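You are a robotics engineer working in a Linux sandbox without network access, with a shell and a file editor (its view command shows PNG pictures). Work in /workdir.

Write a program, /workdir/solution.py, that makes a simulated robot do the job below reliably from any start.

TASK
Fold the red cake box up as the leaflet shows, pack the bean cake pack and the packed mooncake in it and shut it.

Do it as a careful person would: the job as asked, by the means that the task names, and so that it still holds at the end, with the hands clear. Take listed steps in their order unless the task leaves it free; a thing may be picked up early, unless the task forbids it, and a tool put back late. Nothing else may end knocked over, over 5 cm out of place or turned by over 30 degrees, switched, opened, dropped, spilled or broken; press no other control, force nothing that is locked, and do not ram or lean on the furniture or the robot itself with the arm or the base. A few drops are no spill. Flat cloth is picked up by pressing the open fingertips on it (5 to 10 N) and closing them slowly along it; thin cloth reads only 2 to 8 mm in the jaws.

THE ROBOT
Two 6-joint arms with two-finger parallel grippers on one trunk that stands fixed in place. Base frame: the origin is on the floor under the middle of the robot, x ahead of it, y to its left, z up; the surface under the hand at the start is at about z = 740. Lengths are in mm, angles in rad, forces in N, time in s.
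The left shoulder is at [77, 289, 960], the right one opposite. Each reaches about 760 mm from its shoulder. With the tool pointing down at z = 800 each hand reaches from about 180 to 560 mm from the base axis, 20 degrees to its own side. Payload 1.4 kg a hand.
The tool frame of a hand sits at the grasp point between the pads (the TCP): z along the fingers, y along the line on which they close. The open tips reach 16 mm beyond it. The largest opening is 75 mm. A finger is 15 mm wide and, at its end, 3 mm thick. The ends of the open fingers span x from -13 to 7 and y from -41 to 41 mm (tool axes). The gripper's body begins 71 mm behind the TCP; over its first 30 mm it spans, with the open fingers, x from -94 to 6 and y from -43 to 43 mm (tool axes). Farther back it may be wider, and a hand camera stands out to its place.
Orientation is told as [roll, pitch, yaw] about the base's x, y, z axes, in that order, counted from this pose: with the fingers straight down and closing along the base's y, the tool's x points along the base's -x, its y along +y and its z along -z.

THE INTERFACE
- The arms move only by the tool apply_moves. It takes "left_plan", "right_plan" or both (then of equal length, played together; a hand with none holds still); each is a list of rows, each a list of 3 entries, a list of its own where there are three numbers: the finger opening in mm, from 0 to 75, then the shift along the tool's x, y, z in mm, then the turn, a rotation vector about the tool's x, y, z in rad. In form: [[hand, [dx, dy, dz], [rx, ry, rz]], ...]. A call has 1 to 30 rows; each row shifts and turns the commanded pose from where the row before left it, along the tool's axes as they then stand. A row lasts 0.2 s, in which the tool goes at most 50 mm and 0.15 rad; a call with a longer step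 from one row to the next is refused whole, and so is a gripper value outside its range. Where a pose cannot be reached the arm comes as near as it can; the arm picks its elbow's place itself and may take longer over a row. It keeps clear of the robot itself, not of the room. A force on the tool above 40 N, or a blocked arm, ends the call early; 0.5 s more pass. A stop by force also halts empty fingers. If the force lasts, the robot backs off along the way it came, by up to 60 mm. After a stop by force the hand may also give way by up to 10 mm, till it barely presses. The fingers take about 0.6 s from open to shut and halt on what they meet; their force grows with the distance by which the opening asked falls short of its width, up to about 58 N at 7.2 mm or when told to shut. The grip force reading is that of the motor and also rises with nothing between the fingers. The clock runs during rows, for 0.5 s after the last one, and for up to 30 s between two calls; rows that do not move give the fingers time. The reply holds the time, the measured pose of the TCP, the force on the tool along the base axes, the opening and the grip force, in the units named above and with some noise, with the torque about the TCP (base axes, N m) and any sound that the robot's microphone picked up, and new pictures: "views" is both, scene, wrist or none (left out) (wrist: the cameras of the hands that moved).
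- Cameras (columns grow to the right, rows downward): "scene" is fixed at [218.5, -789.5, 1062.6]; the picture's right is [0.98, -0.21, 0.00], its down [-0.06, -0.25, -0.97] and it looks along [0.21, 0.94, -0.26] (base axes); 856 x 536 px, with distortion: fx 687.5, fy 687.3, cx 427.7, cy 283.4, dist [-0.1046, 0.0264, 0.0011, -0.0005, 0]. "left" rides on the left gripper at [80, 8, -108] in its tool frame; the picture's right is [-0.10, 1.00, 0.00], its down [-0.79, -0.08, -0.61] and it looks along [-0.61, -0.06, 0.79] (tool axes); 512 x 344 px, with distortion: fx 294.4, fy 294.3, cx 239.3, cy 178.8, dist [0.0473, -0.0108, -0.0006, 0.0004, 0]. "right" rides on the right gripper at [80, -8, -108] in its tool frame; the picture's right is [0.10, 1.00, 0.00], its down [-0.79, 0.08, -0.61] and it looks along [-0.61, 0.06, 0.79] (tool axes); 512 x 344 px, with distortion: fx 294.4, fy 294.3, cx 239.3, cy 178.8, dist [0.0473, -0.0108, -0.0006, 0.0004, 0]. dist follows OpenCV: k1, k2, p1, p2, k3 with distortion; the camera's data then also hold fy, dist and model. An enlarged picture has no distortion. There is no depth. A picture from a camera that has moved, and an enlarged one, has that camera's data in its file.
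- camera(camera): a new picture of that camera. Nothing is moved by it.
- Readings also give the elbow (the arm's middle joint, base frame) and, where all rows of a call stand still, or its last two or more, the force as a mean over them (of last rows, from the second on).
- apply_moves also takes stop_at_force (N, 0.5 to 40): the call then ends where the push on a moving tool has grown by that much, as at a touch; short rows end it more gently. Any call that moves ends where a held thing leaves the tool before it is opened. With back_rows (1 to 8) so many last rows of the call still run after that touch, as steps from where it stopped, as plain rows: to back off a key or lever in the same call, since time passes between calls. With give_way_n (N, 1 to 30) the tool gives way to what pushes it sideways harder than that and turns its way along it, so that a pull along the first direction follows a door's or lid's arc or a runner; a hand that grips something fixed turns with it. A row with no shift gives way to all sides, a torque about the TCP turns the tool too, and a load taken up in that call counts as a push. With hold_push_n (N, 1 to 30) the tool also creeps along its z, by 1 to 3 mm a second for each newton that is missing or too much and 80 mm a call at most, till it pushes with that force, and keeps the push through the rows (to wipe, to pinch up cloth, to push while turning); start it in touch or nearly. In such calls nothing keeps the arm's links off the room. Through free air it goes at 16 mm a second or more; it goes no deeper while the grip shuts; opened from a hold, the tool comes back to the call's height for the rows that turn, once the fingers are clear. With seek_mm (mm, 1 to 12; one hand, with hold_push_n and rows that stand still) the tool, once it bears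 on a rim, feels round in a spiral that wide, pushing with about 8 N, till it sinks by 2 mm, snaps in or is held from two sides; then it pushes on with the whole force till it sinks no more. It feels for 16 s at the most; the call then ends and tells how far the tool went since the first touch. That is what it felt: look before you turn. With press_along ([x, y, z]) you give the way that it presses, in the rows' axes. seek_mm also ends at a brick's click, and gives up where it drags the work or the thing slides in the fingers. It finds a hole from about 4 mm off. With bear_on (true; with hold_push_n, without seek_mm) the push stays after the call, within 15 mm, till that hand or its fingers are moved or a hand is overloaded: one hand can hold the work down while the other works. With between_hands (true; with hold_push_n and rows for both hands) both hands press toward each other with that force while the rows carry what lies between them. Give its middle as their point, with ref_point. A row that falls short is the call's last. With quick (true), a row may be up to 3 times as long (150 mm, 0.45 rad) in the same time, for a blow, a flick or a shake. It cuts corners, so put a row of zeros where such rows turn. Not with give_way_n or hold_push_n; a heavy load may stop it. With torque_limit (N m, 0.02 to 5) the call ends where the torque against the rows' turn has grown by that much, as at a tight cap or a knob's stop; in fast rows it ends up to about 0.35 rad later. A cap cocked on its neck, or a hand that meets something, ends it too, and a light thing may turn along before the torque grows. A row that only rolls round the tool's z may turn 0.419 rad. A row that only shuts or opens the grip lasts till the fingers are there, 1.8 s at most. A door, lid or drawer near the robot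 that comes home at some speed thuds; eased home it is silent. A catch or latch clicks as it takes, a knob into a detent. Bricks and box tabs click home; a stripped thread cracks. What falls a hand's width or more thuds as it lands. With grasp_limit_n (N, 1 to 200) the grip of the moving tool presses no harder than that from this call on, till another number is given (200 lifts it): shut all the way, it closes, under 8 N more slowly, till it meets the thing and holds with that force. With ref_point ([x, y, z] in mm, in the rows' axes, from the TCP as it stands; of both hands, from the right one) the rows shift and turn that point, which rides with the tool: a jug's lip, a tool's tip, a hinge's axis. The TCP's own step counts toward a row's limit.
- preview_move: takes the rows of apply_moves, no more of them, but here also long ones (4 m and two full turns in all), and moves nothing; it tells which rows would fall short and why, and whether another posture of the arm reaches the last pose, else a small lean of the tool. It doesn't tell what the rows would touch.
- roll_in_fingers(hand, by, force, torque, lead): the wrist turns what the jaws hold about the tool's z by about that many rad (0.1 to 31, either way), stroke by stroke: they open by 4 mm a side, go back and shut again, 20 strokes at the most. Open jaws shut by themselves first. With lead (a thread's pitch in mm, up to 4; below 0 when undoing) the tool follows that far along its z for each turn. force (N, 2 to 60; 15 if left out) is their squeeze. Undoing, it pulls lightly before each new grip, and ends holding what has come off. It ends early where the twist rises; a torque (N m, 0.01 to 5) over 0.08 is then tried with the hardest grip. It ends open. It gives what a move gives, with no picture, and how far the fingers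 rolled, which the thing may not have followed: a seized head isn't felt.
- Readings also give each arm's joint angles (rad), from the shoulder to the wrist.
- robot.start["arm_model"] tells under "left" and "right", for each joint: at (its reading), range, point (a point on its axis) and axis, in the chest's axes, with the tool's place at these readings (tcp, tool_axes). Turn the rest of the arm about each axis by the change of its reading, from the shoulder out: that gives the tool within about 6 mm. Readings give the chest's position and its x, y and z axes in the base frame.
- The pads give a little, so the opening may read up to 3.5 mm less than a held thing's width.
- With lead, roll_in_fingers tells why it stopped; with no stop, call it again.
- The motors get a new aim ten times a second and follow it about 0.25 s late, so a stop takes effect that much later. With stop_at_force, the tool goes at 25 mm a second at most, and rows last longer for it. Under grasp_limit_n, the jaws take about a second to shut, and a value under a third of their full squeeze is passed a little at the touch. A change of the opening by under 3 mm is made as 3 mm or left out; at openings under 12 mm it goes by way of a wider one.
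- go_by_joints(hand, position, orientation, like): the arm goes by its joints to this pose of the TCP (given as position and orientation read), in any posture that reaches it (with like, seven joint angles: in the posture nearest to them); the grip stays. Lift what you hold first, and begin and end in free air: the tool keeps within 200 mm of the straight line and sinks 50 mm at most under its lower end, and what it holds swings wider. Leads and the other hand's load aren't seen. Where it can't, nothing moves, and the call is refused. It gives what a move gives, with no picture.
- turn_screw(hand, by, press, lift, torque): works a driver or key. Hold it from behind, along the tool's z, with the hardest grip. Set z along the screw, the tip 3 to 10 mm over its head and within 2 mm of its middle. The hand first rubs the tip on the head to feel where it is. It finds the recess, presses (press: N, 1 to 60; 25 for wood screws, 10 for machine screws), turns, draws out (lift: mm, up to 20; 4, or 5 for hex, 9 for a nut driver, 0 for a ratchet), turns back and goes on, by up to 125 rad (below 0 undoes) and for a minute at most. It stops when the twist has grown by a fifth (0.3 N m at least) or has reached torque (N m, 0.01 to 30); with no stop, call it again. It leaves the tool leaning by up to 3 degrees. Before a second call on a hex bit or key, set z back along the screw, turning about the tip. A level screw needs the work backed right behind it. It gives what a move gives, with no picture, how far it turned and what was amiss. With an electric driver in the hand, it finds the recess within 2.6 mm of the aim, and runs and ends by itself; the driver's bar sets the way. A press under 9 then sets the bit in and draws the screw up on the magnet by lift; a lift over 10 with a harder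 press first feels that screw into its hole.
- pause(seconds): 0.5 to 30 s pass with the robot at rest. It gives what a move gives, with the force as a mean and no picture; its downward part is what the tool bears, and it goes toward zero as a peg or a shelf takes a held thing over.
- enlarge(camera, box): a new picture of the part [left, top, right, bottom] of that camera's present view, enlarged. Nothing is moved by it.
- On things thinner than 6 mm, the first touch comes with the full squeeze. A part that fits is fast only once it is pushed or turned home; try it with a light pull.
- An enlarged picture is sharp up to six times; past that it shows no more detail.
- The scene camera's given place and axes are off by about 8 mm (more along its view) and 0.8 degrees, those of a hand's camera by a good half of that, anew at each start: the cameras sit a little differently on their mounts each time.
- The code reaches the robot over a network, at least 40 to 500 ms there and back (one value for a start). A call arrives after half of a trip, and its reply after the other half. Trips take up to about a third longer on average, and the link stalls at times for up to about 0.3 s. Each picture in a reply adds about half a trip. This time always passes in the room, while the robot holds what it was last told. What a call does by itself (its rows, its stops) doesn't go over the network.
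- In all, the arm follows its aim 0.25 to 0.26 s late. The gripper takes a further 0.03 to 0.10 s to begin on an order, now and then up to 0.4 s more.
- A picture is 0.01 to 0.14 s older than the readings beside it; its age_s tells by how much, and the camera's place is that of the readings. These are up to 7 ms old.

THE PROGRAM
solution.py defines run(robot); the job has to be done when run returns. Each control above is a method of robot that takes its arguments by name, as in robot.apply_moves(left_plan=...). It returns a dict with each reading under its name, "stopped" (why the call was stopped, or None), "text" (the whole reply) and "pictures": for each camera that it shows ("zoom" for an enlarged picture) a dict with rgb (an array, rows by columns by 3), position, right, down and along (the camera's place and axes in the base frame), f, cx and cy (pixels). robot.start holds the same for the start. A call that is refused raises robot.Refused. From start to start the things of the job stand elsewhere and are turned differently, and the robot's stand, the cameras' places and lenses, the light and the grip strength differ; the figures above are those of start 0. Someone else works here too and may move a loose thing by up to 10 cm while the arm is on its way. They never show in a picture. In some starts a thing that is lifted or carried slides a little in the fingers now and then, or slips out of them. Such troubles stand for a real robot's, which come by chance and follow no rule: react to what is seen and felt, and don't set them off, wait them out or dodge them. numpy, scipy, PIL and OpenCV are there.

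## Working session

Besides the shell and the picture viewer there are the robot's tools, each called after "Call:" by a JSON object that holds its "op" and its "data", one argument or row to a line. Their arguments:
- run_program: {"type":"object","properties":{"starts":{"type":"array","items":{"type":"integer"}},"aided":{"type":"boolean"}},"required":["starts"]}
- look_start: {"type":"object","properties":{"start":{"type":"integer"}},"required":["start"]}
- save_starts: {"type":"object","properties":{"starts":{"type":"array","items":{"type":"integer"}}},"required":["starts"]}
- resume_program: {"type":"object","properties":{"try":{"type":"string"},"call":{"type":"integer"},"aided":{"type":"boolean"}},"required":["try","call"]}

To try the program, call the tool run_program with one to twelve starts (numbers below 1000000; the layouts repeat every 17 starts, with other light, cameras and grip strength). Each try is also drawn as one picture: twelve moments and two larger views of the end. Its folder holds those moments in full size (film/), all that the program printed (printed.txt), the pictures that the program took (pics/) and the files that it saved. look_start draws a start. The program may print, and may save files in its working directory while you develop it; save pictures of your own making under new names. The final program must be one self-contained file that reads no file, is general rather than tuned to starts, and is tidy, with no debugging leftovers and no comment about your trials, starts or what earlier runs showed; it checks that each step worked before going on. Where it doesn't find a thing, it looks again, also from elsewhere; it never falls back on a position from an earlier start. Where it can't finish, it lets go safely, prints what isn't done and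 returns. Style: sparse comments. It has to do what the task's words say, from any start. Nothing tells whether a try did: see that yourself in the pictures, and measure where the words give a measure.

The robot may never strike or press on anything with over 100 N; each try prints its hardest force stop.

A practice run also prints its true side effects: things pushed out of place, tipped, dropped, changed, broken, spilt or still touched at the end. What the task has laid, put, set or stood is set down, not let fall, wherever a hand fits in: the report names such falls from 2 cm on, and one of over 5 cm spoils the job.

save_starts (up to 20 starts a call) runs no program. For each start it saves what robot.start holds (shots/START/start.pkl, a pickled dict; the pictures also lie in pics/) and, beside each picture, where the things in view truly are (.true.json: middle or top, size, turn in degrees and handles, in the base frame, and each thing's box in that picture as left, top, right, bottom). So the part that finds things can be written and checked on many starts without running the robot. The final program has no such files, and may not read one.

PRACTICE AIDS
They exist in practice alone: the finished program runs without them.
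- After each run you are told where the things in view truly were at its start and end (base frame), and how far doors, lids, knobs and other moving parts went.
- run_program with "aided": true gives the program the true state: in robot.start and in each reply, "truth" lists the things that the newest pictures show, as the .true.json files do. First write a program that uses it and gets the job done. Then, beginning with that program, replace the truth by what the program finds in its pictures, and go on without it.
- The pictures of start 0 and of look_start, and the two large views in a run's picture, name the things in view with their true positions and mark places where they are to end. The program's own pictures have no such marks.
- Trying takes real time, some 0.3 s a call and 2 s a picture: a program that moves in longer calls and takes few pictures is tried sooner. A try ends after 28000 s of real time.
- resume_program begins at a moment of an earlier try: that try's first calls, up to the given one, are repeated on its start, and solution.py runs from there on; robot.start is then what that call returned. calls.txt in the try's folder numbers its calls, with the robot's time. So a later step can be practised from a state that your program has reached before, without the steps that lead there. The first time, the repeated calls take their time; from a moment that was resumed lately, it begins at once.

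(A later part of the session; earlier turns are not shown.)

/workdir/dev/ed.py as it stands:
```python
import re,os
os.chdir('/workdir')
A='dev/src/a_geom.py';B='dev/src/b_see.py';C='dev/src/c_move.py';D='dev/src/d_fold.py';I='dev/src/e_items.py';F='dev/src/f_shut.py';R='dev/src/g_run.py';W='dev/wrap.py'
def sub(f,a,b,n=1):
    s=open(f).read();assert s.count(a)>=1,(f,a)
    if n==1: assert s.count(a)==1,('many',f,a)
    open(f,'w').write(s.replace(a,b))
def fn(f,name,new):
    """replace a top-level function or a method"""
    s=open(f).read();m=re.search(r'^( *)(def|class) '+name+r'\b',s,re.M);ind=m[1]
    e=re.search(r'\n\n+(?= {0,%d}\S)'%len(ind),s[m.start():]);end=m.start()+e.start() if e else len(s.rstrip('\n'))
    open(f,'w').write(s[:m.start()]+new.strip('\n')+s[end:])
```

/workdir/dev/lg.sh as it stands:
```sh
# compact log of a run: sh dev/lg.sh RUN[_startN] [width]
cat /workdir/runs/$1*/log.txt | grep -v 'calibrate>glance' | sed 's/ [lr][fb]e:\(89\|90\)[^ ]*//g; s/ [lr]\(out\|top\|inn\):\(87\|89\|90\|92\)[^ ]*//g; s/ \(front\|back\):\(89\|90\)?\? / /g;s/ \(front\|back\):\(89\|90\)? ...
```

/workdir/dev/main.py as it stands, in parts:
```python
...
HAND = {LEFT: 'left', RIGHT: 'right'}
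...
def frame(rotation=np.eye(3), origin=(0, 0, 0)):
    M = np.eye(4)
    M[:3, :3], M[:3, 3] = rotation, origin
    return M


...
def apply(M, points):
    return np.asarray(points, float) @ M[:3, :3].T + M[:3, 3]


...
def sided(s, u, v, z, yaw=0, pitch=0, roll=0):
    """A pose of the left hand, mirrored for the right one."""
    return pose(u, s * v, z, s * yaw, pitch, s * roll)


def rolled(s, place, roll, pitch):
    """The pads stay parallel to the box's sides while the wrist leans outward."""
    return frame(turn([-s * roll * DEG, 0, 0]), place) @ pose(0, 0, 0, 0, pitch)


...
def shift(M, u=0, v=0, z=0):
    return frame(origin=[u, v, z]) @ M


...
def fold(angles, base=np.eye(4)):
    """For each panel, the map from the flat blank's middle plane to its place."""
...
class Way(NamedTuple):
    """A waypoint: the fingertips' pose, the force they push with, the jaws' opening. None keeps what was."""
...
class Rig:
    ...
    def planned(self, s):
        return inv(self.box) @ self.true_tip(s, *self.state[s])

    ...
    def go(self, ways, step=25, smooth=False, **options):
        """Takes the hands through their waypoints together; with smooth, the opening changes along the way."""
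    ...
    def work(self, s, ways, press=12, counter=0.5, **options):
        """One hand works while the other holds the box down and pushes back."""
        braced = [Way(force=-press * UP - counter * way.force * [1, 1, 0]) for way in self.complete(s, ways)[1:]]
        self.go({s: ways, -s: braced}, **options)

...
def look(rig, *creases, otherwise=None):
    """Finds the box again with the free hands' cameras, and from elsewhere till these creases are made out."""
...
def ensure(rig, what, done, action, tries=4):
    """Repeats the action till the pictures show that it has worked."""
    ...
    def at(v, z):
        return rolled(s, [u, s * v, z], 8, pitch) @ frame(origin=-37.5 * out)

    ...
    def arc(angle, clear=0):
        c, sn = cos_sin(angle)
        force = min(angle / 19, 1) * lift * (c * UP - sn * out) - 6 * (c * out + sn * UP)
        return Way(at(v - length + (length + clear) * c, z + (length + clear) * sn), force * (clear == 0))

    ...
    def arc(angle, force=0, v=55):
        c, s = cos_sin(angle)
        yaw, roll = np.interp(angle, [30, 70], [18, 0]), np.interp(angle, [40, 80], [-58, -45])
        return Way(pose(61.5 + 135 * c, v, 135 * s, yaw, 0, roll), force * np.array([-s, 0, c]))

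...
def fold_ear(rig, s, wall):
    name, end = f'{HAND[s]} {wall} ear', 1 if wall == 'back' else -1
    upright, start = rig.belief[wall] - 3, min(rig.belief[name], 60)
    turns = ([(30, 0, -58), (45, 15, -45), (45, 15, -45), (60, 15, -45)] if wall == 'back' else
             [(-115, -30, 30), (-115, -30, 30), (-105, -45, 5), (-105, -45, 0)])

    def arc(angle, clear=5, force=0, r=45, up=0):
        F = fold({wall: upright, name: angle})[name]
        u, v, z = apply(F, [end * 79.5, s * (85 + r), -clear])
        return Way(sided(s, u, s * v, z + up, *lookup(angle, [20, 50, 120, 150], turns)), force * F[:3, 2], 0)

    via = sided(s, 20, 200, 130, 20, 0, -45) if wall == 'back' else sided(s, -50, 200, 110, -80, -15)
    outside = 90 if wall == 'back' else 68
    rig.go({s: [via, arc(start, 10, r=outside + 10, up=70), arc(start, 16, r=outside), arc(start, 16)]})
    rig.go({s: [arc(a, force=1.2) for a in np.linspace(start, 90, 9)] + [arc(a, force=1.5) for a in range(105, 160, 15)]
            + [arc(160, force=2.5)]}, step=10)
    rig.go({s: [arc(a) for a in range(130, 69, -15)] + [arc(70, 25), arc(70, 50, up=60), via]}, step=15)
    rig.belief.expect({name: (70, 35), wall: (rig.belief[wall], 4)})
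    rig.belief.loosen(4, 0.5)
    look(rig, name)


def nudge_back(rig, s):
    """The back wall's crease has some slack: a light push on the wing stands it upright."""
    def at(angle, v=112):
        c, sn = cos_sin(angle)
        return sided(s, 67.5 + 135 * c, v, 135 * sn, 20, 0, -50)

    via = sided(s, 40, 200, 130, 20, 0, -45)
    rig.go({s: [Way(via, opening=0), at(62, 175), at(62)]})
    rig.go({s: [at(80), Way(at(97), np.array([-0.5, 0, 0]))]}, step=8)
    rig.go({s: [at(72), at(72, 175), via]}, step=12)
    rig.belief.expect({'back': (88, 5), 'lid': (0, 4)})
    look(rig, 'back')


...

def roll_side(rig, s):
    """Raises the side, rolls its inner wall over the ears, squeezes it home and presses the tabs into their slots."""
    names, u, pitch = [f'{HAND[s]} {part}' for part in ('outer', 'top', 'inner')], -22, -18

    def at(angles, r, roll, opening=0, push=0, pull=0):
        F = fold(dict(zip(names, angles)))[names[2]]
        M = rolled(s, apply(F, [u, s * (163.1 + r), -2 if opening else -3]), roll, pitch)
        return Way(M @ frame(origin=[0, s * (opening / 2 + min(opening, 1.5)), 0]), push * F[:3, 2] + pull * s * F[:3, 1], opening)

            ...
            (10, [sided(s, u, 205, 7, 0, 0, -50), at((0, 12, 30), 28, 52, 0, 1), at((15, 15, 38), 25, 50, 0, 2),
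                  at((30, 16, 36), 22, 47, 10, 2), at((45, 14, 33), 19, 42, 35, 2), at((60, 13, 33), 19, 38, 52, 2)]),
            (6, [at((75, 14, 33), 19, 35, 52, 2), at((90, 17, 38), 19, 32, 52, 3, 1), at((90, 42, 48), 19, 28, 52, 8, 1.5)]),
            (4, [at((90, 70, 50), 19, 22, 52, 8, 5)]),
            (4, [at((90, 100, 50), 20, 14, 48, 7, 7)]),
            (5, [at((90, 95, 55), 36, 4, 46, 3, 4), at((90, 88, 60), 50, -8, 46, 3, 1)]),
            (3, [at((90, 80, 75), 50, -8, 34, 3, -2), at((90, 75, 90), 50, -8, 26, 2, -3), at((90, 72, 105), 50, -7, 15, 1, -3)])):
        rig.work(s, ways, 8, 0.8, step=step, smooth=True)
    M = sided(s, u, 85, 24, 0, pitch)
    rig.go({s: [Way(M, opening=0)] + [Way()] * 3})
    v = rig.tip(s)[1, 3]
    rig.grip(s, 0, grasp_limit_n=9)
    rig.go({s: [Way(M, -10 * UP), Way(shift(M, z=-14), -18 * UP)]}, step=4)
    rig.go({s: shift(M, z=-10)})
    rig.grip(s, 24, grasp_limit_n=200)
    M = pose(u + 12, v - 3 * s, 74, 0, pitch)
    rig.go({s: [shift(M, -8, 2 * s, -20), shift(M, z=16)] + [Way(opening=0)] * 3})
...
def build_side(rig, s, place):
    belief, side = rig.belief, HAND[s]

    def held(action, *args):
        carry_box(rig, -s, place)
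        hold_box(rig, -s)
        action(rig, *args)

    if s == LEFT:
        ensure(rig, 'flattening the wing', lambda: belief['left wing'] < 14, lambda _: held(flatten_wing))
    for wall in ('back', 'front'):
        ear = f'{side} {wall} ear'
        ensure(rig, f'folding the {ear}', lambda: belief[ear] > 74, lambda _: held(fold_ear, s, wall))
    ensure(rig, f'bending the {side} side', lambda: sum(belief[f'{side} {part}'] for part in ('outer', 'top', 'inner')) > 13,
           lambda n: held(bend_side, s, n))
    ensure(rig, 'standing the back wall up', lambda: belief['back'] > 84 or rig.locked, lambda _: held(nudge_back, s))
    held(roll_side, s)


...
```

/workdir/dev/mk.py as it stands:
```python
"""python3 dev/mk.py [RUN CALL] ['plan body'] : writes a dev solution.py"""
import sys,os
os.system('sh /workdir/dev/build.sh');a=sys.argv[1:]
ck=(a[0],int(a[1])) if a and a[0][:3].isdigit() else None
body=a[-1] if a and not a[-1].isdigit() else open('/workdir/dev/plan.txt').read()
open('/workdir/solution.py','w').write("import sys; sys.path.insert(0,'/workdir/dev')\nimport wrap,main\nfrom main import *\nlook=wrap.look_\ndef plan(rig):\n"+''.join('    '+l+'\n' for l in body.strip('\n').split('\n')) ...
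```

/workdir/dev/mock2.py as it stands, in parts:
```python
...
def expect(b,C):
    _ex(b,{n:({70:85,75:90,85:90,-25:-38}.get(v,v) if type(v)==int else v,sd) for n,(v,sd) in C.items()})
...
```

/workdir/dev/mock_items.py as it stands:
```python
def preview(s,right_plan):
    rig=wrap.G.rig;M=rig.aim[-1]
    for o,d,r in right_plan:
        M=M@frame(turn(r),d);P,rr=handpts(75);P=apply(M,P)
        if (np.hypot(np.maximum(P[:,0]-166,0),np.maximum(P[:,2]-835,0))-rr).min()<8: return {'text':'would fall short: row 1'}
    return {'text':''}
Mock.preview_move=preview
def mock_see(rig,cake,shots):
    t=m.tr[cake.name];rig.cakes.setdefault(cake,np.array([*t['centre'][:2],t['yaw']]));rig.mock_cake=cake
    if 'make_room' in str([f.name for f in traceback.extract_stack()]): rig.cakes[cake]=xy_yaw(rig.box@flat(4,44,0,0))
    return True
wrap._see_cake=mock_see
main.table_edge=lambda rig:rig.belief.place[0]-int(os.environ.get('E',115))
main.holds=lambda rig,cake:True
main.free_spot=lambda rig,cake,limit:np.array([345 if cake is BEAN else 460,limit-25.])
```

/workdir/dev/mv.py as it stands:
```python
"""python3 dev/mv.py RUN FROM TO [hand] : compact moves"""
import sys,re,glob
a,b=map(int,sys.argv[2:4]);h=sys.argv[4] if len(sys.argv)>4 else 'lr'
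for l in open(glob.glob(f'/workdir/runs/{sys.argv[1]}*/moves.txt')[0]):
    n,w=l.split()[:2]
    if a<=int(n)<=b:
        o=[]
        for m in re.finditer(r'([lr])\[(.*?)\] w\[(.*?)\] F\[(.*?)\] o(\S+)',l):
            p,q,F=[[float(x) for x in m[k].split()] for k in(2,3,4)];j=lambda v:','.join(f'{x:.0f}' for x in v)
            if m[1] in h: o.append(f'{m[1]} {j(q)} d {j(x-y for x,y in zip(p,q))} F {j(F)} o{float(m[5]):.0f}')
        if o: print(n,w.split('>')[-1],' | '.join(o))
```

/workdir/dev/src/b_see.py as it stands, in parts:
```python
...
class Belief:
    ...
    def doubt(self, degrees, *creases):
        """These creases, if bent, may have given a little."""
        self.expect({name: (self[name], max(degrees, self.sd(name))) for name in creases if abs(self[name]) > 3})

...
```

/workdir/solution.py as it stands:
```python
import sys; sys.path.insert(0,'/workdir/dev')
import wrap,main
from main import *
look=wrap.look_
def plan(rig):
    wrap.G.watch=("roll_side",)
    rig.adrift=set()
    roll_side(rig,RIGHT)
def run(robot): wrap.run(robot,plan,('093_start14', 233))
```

View /tmp/a.png

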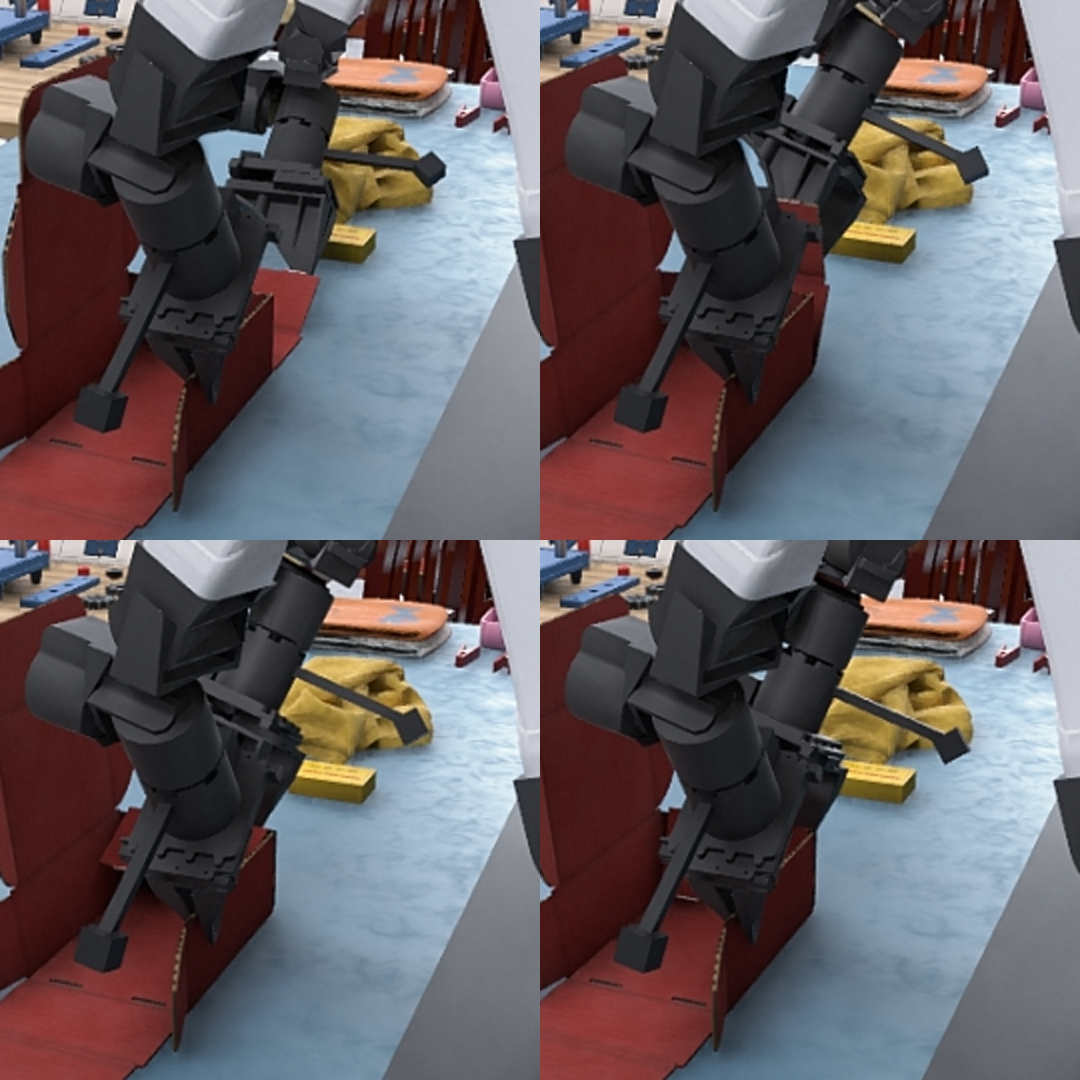

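```bash
cd /workdir
python3 - <<'E'
exec(open('dev/ed.py').read())
s=open(D).read()
a=s.index('def roll_side'); b=s.index("    M = sided(s, u, 85, 24, 0, pitch)")
s=s[:a]+'''SIDE, SIDE_U, SIDE_PITCH = ('outer', 'top', 'inner'), -22, -18


def on_side(s, angles, r, roll, opening=0, push=0, pull=0):
    """The inner finger's tip on the side's inner wall, r from its crease."""
    names = [f'{HAND[s]} {part}' for part in SIDE]
    F = fold(dict(zip(names, angles)))[names[2]]
    M = rolled(s, apply(F, [SIDE_U, s * (163.1 + r), -2 if opening else -3]), roll, SIDE_PITCH)
    return Way(M @ frame(origin=[0, s * (opening / 2 + min(opening, 1.5)), 0]), push * F[:3, 2] + pull * s * F[:3, 1], opening)


def swing_side_up(rig, s):
    rig.go({s: [Way(sided(s, SIDE_U, 260, 60, 0, 0, -30), opening=0), sided(s, SIDE_U, 245, 15, 0, 0, -50)]})
    ways = [on_side(s, *way) for way in (((0, 12, 30), 28, 52, 0, 1), ((15, 15, 38), 25, 50, 0, 2), ((30, 16, 36), 22, 47, 10, 2),
                                         ((45, 14, 33), 19, 42, 35, 2), ((60, 13, 33), 19, 38, 52, 2), ((75, 14, 33), 19, 35, 52, 2))]
    rig.work(s, [sided(s, SIDE_U, 205, 7, 0, 0, -50)] + ways, 8, 0.8, step=10, smooth=True)


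def bend_outer(rig, s):
    """A first swing of the side takes the ears along, which may tip the back wall."""
    swing_side_up(rig, s)
    rig.work(s, on_side(s, (90, 14, 33), 19, 32, 52, 2), 8, 0.8, step=6)
    away = on_side(s, (35, 0, 10), 19, 40, 52).pose
    rig.work(s, [on_side(s, (60, 5, 20), 19, 38, 52), away, shift(away, 0, 55 * s, 30)], 8, step=15)
    rig.belief.expect({HAND[s] + ' outer': (42, 10), HAND[s] + ' top': (0, 3), HAND[s] + ' inner': (20, 8), 'back': (84, 6)})
    rig.belief.doubt(4, HAND[s] + ' front ear', HAND[s] + ' back ear')
    look(rig, HAND[s] + ' outer', 'back')


def roll_side(rig, s):
    """Raises the side, rolls its inner wall over the ears, squeezes it home and presses the tabs into their slots."""
    names, u, pitch = [f'{HAND[s]} {part}' for part in SIDE], SIDE_U, SIDE_PITCH
    rig.heard = ''
    swing_side_up(rig, s)
    for step, ways in (
            (6, [((90, 17, 38), 19, 32, 52, 3, 1), ((90, 42, 48), 19, 28, 52, 8, 1.5)]),
            (4, [((90, 70, 50), 19, 22, 52, 8, 5)]),
            (4, [((90, 100, 50), 20, 14, 48, 7, 7)]),
            (5, [((90, 95, 55), 36, 4, 46, 3, 4), ((90, 88, 60), 50, -8, 46, 3, 1)]),
            (3, [((90, 80, 75), 50, -8, 34, 3, -2), ((90, 75, 90), 50, -8, 26, 2, -3), ((90, 72, 105), 50, -7, 15, 1, -3)])):
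        rig.work(s, [on_side(s, *way) for way in ways], 8, 0.8, step=step, smooth=True)
'''+s[b:]
open(D,'w').write(s)
sub(D,"""    ensure(rig, 'standing the back wall up', lambda: belief['back'] > 84 or rig.locked, lambda _: held(nudge_back, s))
""","""    if not rig.locked:
        ensure(rig, f'raising the {side} side', lambda: belief[side + ' outer'] > 25, lambda _: held(bend_outer, s))
        ensure(rig, 'standing the back wall up', lambda: belief['back'] > 86, lambda _: held(nudge_back, s))
""")
sub(D,"""    via = sided(s, 40, 200, 130, 20, 0, -45)
    rig.go({s: [Way(via, opening=0), at(62, 175), at(62)]})""","""    via = sided(s, 40, 200, 160, 20, 0, -45)
    rig.go({s: [Way(via, opening=0), at(62, 175), at(62)]})""")
sub(D,"for part in ('outer', 'top', 'inner')) > 13","for part in SIDE) > 13")
E
grep -n "def doubt" -A6 dev/src/b_see.py; grep -n "def expect" -A10 dev/src/b_see.py; cat dev/mock2.py | head -70
```

```text
231:    def doubt(self, degrees, *creases):
232-        """These creases, if bent, may have given a little."""
233-        self.expect({name: (self[name], max(degrees, self.sd(name))) for name in creases if abs(self[name]) > 3})
234-
235-    def loosen(self, mm, tilt):
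236-        """The box may have moved by about so much, and may be tilted."""
237-        angles = [k for name, k in CREASE.items() if name not in self.fixed]
222:    def expect(self, creases):
223-        for name, (mean, sd) in creases.items():
224-            if name not in self.fixed:
225-                self.reset(CREASE[name], mean, sd)
226-
227-    def fix(self, creases):
228-        self.expect({name: (angle, 0.3) for name, angle in creases.items()})
229-        self.fixed |= set(creases)
230-
231-    def doubt(self, degrees, *creases):
232-        """These creases, if bent, may have given a little."""
"""python3 dev/mock2.py START... : kinematic dry run of solution.py (new code)"""
import sys,os,pickle,json,glob,runpy,traceback; sys.path.insert(0,'/workdir/dev')
os.system('sh /workdir/dev/build.sh')
import kin,boxm,wrap,main
from main import *
src=open('/workdir/dev/mock.py').read();ns={'np':np};exec(src[src.index('def handpts'):src.index('WARN={}')],ns);handpts,parts=ns['handpts'],ns['parts']
OLD={n:wrap.short(n).replace('win','wing').replace('inn','in') for n in CREASES}
def where():
    F=[f for f in traceback.extract_stack() if f.filename.endswith('main.py') and f.name not in('<lambda>','ensure','held','go','work','send','advance','grip','press_on')]
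    return ' '.join(f'{f.name}:{f.lineno}' for f in F[-2 if F[-1].name in('look','lift_edge','shove','let_go') else -1:])
def warn(k,v,big=False):
    k=(where(),k);WARN[k]=(max if big else min)(WARN.get(k,v),v)
class Mock:
    class Refused(Exception): pass
    def __init__(s,n):
        s.start=pickle.load(open(f'/workdir/shots/{n}/start.pkl','rb'));s.K={h:kin.Kin(s.start,HAND[h]) for h in HAND};s.tr={};s.t=0
        for f in glob.glob(f'/workdir/shots/{n}/pics/*.true.json'): s.tr.update({t['name']:t for t in json.load(open(f))['things']})
    def apply_moves(s,left_plan=None,right_plan=None,**kw):
        rig=wrap.G.rig;L=dict(s.start,stopped=None,heard='click' if 'roll_side' in where() else None);s.t+=.5+.2*len(left_plan or right_plan);L['time']=s.t
        cmd=dict(rig.aim);q={h:rig.state[h][0] for h in HAND};op=dict(rig.opening)
        for i in range(len(left_plan or right_plan)):
            for h,p in ((1,left_plan),(-1,right_plan)):
                if p: cmd[h]=cmd[h]@frame(turn(p[i][2]),p[i][1]);op[h]=p[i][0];assert 0<=op[h]<=75
                P,r=handpts(op[h]);P=apply(cmd[h],P);d=(np.hypot(np.maximum(P[:,0]-166,0),np.maximum(P[:,2]-835,0))-r).min()
                if d<int(os.environ.get("B",15)) and p: warn(HAND[h][0]+' body',round(d))
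                q[h]=s.K[h].ik(cmd[h],q[h],12 if i==0 else 4)[0]
            a,b=[parts(s.K[h],q[h],op[h]) for h in HAND]
            d,m,n=min((np.linalg.norm(a[m][0][:,None]-b[n][0],axis=2).min()-a[m][1]-b[n][1],m,n) for m in a for n in b)
            if d<int(os.environ.get('D',30)): warn(m+'-'+n,round(d))
        for h,n in HAND.items():
            qq=rig.state[h][0];M=rig.belief.arms[h].tool(qq);j=np.zeros(7);j[JOINTS]=qq
            L.update({n+'_position':M[:3,3],n+'_orientation':kin.R2rpy(M[:3,:3]),n+'_joint angles':j,n+'_opening':max(op[h],getattr(rig,'mock_gap',2) if h==-1 else 2),n+'_force':np.zeros(3),n+'_wrist_torque':np.zeros(3)})
        return L
_adv=Rig.advance
def advance(rig,s,state,goal,force):
    r=_adv(rig,s,state,goal,force);M=rig.belief.arms[s].tool(r[0])@TIP;d=np.linalg.norm(turn_of(M[:3,:3].T@goal[:3,:3]))/DEG;e=np.linalg.norm(M[:3,3]-goal[:3,3])
    if d>int(os.environ.get('L',6)): warn(HAND[s][0]+' lean',round(d),1)
    if e>3: warn(HAND[s][0]+' miss',round(e),1)
    if os.environ.get('C') and not force.any():
        for (a,n),d in boxm.clear(m.K[s],r[0],rig.opening[s],rig.box,{OLD[c]:rig.belief[c] for c in CREASES}).items():
            if d<(0 if a in('tip','fing') else 6) and (n!='table' or a not in('tip','fing')): warn(f'{HAND[s][0]} {a}-{n}',round(d))
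    return r
Rig.advance=advance;Rig.anchor=lambda r,s:None;Rig.shoot=lambda r,hands=HAND:[];Belief.see_fingertips=lambda b,s:None;wrap.G.mock=True;main.ARM_MEAN[:]=0
def see(b,shots,search=None,otherwise=None):
    b.P[78:,78:]=np.eye(len(CREASES));return True
Belief.see=see
def find(b,shots): t=m.tr['red cake box'];b.x[BOX[[0,1,5]]]=*t['centre'][:2],t['yaw']+90;return True
Belief.find_blank=find
_ex=Belief.expect
def expect(b,C):
    _ex(b,{n:({70:85,75:90,85:90,-25:-38}.get(v,v) if type(v)==int else v,sd) for n,(v,sd) in C.items()})
Belief.expect=expect
if os.path.exists('/workdir/dev/mock_items.py'): exec(open('/workdir/dev/mock_items.py').read())
os.makedirs('/tmp/mock',exist_ok=True);os.chdir('/tmp/mock')
for n in sys.argv[1:]:
    WARN={};m=Mock(int(n));print('== start',n,m.tr['red cake box']['centre'])
    try: runpy.run_path('/workdir/solution.py')['run'](m)
    except Exception as e: print('FAIL',[f'{f.name}:{f.lineno}' for f in traceback.extract_tb(e.__traceback__)[3:]],repr(e))
    W={}
    for (w,k),v in WARN.items(): W.setdefault(w,[]).append(f'{k} {v}')
    for w,L in W.items(): print('!!',w,'|',', '.join(L))
```

```bash
cd /workdir; python3 dev/mk.py; C=1 python3 dev/mock2.py 14 2>&1 | grep -E 'start|FAIL|bend_outer|nudge|swing|calls|TROUBLE' | cut -c1-250;  python3 dev/mk.py 093_start14 233 'wrap.G.watch=("roll_side","bend_outer","nudge_back"); rig.adrift=set()
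build_side(rig,RIGHT,rig.places[2])'
```

```text
== start 14 [288.0, 208.0, 741.0]
calls 293 t 706.0999999999997 real 56
!! swing_side_up:1221 | r tip-rin -1, r fing-rin 0, l tip-lin -1, l fing-lin 0
!! nudge_back:1179 | r tip-rwing 0, r fing-rwing -1
```

Call:
{"op": "resume_program", "data": {
  "try": "093_start14",
  "call": 233,
  "aided": true
}}

```text
start 14: the program ran to its end; ended at 602 s after 34 calls; force stops 0; side effects: gift front is still touched; picture: runs/097_start14/film.png
truly, at the start (base frame, mm): red cake box middle [288.0, 208.0, 741.0], turned -67.0 degrees; bean cake pack middle [301.0, -202.0, 750.0], turned 52.0 degrees; red cake box inside top [291.0, 210.0, 743.0], turned -67.0 degrees; packed mooncake middle [252.0, -75.0, 751.0], turned 11.0 degrees; red cake box right front ear middle [244.0, 68.0, 741.0], turned to -0.0 degrees (shut 90.0, open 0.0); red cake box right inner wall middle [364.0, 27.0, 741.0], turned to 0.0 degrees (shut 90.0, open 0.0); red cake box right wall top middle [349.0, 60.0, 741.0], turned to 0.0 degrees (shut 90.0, open 0.0); red cake box right outer wall middle [335.0, 95.0, 741.0], turned to 0.0 degrees (shut 90.0, open 0.0); red cake box back wall middle [376.0, 245.0, 741.0], turned to -0.0 degrees (shut 90.0, open 0.0); red cake box left back ear middle [331.0, 348.0, 741.0], turned to 0.0 degrees (shut 90.0, open 0.0); red cake box left outer wall middle [241.0, 321.0, 741.0], turned to 0.0 degrees (shut 90.0, open 0.0); red cake box front wall middle [200.0, 171.0, 741.0], turned to 0.0 degrees (shut 90.0, open 0.0); red cake box right back ear middle [418.0, 141.0, 741.0], turned to 0.0 degrees (shut 90.0, open 0.0); red cake box lid middle [463.0, 281.0, 741.0],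 turned to -0.0 degrees (shut 90.0, open 0.0); red cake box left wall top middle [226.0, 355.0, 741.0], turned to 0.0 degrees (shut 90.0, open 0.0); red cake box left lid wing middle [424.0, 376.0, 741.0], turned to 0.0 degrees (shut 90.0, open 0.0)
truly, at the end (base frame, mm): red cake box middle [406.0, 109.0, 742.0], turned -91.0 degrees; bean cake pack middle [375.0, -255.0, 750.0], turned -1.0 degrees; red cake box inside top [410.0, 108.0, 743.0], turned -91.0 degrees; red cake box front wall middle [345.0, 110.0, 775.0], turned to 90.0 degrees (shut 90.0, open 0.0); red cake box left front ear middle [339.0, 221.0, 774.0], turned to -16.4 degrees (shut 90.0, open 0.0); red cake box left outer wall middle [409.0, 231.0, 742.0], turned to 0.6 degrees (shut 90.0, open 0.0); red cake box back wall middle [469.0, 107.0, 776.0], turned to 88.0 degrees (shut 90.0, open 0.0); red cake box left wall top middle [409.0, 268.0, 742.0], turned to 0.2 degrees (shut 90.0, open 0.0); red cake box right inner wall middle [405.0, 27.0, 776.0], turned to 86.4 degrees (shut 90.0, open 0.0); red cake box left back ear middle [479.0, 219.0, 774.0], turned to -16.5 degrees (shut 90.0, open 0.0); red cake box right wall top middle [405.0, 23.0, 809.0], turned to 93.0 degrees (shut 90.0, open 0.0); red cake box right outer wall middle [405.0, 20.0, 776.0], turned to 89.6 degrees (shut 90.0, open 0.0); red cake box left lid wing middle [464.0, 208.0, 870.0], turned to 20.5 degrees (shut 90.0, open 0.0); red cake box lid middle [471.0, 107.0, 869.0], turned to 1.1 degrees (shut 90.0, open 0.0); red cake box right back ear middle [440.0, 23.0, 775.0], turned to 89.5 degrees (shut 90.0, open 0.0); red cake box left inner wall middle [410.0, 305.0, 743.0], turned to -0.0 degrees (shut 90.0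, open 0.0)
truly, parts that move: red cake box right front ear turns from 90 (shut) to 0 (open) degrees: -0 at the start, -0 to 90 on the way, 89.5 at the end; red cake box right inner wall turns from 90 (shut) to 0 (open) degrees: 0 at the start, 0 to 118.8 on the way, 86.4 at the end; red cake box right wall top turns from 90 (shut) to 0 (open) degrees: 0 at the start, 0 to 97.9 on the way, 93 at the end; red cake box right outer wall turns from 90 (shut) to 0 (open) degrees: 0 at the start, 0 to 90.4 on the way, 89.6 at the end; red cake box back wall turns from 90 (shut) to 0 (open) degrees: -0 at the start, -0 to 92.2 on the way, 88 at the end; red cake box left back ear turns from 90 (shut) to 0 (open) degrees: 0 at the start, -16.6 to 0 on the way, -16.5 at the end; red cake box left outer wall turns from 90 (shut) to 0 (open) degrees: 0 at the start, 0 to 0.7 on the way, 0.6 at the end; red cake box front wall turns from 90 (shut) to 0 (open) degrees: 0 at the start, 0 to 92.2 on the way, 90 at the end
calls 267 t 601.1 real 311
```

```bash
cd /workdir; sh dev/lg.sh 097 200 | sed 's/bean.*//; s/l[fb]e:-1[5-9] //g; s/lwin:2[0-2] //'; python3 dev/mv.py 097 246 262 r
```

```text
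234    w bend_outer>swing_side_up rinn:21 rtop:4 red [405, 110, 742]y-91t0 
235    w bend_outer>swing_side_up rtop:9 rinn:27 rout:79 back:82 red [405, 110, 742]y-91t0 
236    w bend_outer rtop:13 rinn:34 back:82 red [405, 110, 741]y-91t0 
237    w bend_outer rinn:22 rtop:6 back:82 rout:43 red [405, 110, 742]y-91t0 
240 bend_outer lr  411/489 [395 118   0] d[-10   8   1] back:82 tuck:6? rbe:81 rout:42 rinn:30~3(22) 2s
241    w nudge_back rbe:79 rinn:22 back:82 rtop:6 red [405, 110, 742]y-91t0 
242    w nudge_back rwin:10 rinn:22 rtop:6 rout:40 lid:5 red [405, 110, 743]y-91t2 
243    w nudge_back rinn:22 rtop:6 rbe:84 red [405, 110, 742]y-91t0 
246 nudge_back lr  421/507 [395 118   0] d[-10   8   1] tuck:6? rbe:81(84) rout:36(40) rtop:17~5? rinn:17~5(22) 5s
247    w roll_side>swing_side_up rinn:22 rtop:6 rout:40 rbe:83 red [405, 110, 742]y-91t0 
248    w roll_side>swing_side_up rtop:6 rinn:22 rout:80 back:85 red [405, 110, 742]y-91t0 
249    w roll_side rtop:79 rinn:40 back:85 red [405, 110, 742]y-91t0 
250    w roll_side rtop:97 rinn:47 back:86 red [405, 110, 742]y-91t0 
251    w roll_side rtop:98 rinn:64 back:86 red [405, 109, 742]y-91t0 
252    w roll_side rinn:63 rtop:98 back:86 red [405, 109, 742]y-91t0 
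253    !! roll_side None stopped in row 6 (right hand): the held thing left the tool; the commanded pose is now the measured one []
253    ?? roll_side {'stopped in row 6 (right hand)': 'the held thing left the tool; the commanded pose is now the measured one'}
253    w roll_side rinn:107 rtop:70 back:86 red [407, 109, 743]y-90t1 
254    w roll_side rinn:107 rtop:70 back:86 red [407, 110, 742]y-90t0 
255    w roll_side rinn:119 rtop:61 back:86 red [408, 110, 742]y-90t0 
256    w roll_side>grip rinn:119 rtop:61 back:86 red [408, 110, 742]y-90t0 
257    !! roll_side click, click None []
257    w roll_side rinn:99 rtop:81 red [407, 110, 741]y-90t0 
258    w roll_side rinn:99 rtop:81 red [407, 108, 742]y-91t0 
259    w roll_side>grip rinn:99 rtop:81 red [407, 108, 742]y-91t0 
260    w roll_side rtop:81 rinn:99 red [407, 108, 742]y-91t0 
261    w roll_side rtop:81 rinn:98 red [406, 108, 741]y-91t0 
262    w roll_side rtop:94 rinn:86 red [406, 108, 741]y-91t0 
263    w roll_side rinn:86 red [406, 108, 742]y-91t0 
267 roll_side lr  390/452 [397 117  -0] d[-9  8  1] tuck:5? 1s
247 swing_side_up r -22,-245,15 d -5,-2,0 F -0,-1,-1 o0
248 swing_side_up r -22,-120,76 d -4,1,1 F 1,2,-0 o52
249 roll_side r -22,-89,64 d -6,-4,-10 F 1,1,-6 o52
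250 roll_side r -22,-90,54 d -9,-3,-11 F -0,0,-5 o52
251 roll_side r -22,-94,46 d -11,-3,-13 F 1,-2,-5 o50
252 roll_side r -22,-77,32 d -8,-9,-5 F 2,2,-2 o46
254 roll_side r -22,-86,23 d 1,2,7 F -2,-5,1 o16
255 roll_side r -22,-85,24 d -1,1,5 F -1,-3,-2 o8
257 roll_side r -22,-85,10 d -2,0,-6 F -1,-1,-15 o10
258 roll_side r -22,-85,14 d -2,-1,-8 F 1,0,4 o9
260 roll_side r -10,-81,90 d -1,1,1 F 0,0,0 o0
261 roll_side r -10,-81,74 d -2,-2,0 F -1,-2,-3 o0
262 roll_side r -10,-81,74 d -5,-3,-5 F -2,-0,-23 o0
```

```bash
cd /workdir
python3 - <<'E'
exec(open('dev/ed.py').read())
sub(D,"""            + [arc(160, force=2.5)]}, step=10)
""","""            + [arc(160, force=2.5)]}, step=10)
    rig.go({s: Way(shift(rig.planned(s), 8 * end, -2 * s), np.array([3.5 * end, -0.5 * s, 0]))}, step=6)
""")
E
python3 dev/mk.py; B=40 python3 dev/mock2.py 2 5 11 2>&1 | cut -c1-200
```

```text
== start 2 [383.0, 148.0, 741.0]
calls 296 t 709.1999999999995 real 11
!! survey:897 | l lean 8, r lean 8
!! carry_cake:1473 | r body 31
!! carry_cake:1474 | r body 27
!! carry_cake:1483 | r body 31
!! release:1426 | r body 31
!! release:1427 | r body 31
!! carry_cake:1486 | r body 21
!! reaches:750 | r lean 24
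!! calibrate:913 | r lean 12
!! bend_wing:991 lift_edge:982 | fing-body 24
!! raise_front:1071 | body-body 26
!! fold_ear:1163 | body-cam 28
!! fold_ear:1165 | body-cam 26
!! fold_ear:1162 | r body 37, l body 35
!! roll_side:1247 | body-j5 17, j5-j5 20
!! roll_side:1252 | body-j5 30
!! roll_side:1253 | body-j5 29
!! take:1447 | r body 34
!! take:1450 | r body 30
!! take:1456 | r body 23
!! take:1458 | r body 29
!! take:1461 | r body 36
!! fold_tuck:1632 | l lean 9
!! fold_tuck:1635 | l lean 7
== start 5 [271.0, 136.0, 741.0]
calls 277 t 677.0999999999998 real 10
!! survey:897 | l lean 8, r lean 8
!! carry_cake:1473 | r body 31
!! carry_cake:1474 | r body 27
!! carry_cake:1483 | r body 31
!! release:1426 | r body 31
!! release:1427 | r body 31
!! carry_cake:1486 | r body 21
!! calibrate:913 | r lean 13
!! bend_wing:991 lift_edge:982 | fing-body 29, body-j5 27
!! drag_blank:949 shove:942 | l body 38
!! bend_front:1031 | r body 39
!! raise_front:1066 | l body 19
!! raise_front:1067 | l body 30
!! raise_front:1071 | body-body 26
!! fold_ear:1163 | body-cam 28
!! fold_ear:1165 | body-cam 26
!! fold_ear:1162 | r body 37, l body 35
!! roll_side:1247 | j5-j5 18
!! take:1447 | r body 34
!! take:1450 | r body 30
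!! take:1456 | r body 23
!! take:1458 | r body 29
!! take:1461 | r body 36
!! fold_tuck:1632 | l lean 9
!! fold_tuck:1635 | l lean 8
== start 11 [298.0, -2.0, 741.0]
calls 267 t 670.8999999999999 real 10
!! survey:897 | r lean 8, l lean 8
!! calibrate:913 | r lean 8
!! bend_wing:991 lift_edge:982 | fing-body 24
!! bend_front:1031 | r body 39
!! raise_front:1066 | l body 19
!! raise_front:1067 | l body 30
!! raise_front:1071 | body-body 26
!! fold_ear:1165 | body-cam 28
!! fold_ear:1162 | r body 37, l body 35
!! roll_side:1247 | body-j5 19, j5-j5 26
!! fold_tuck:1632 | l lean 9
!! fold_tuck:1635 | l lean 7
```

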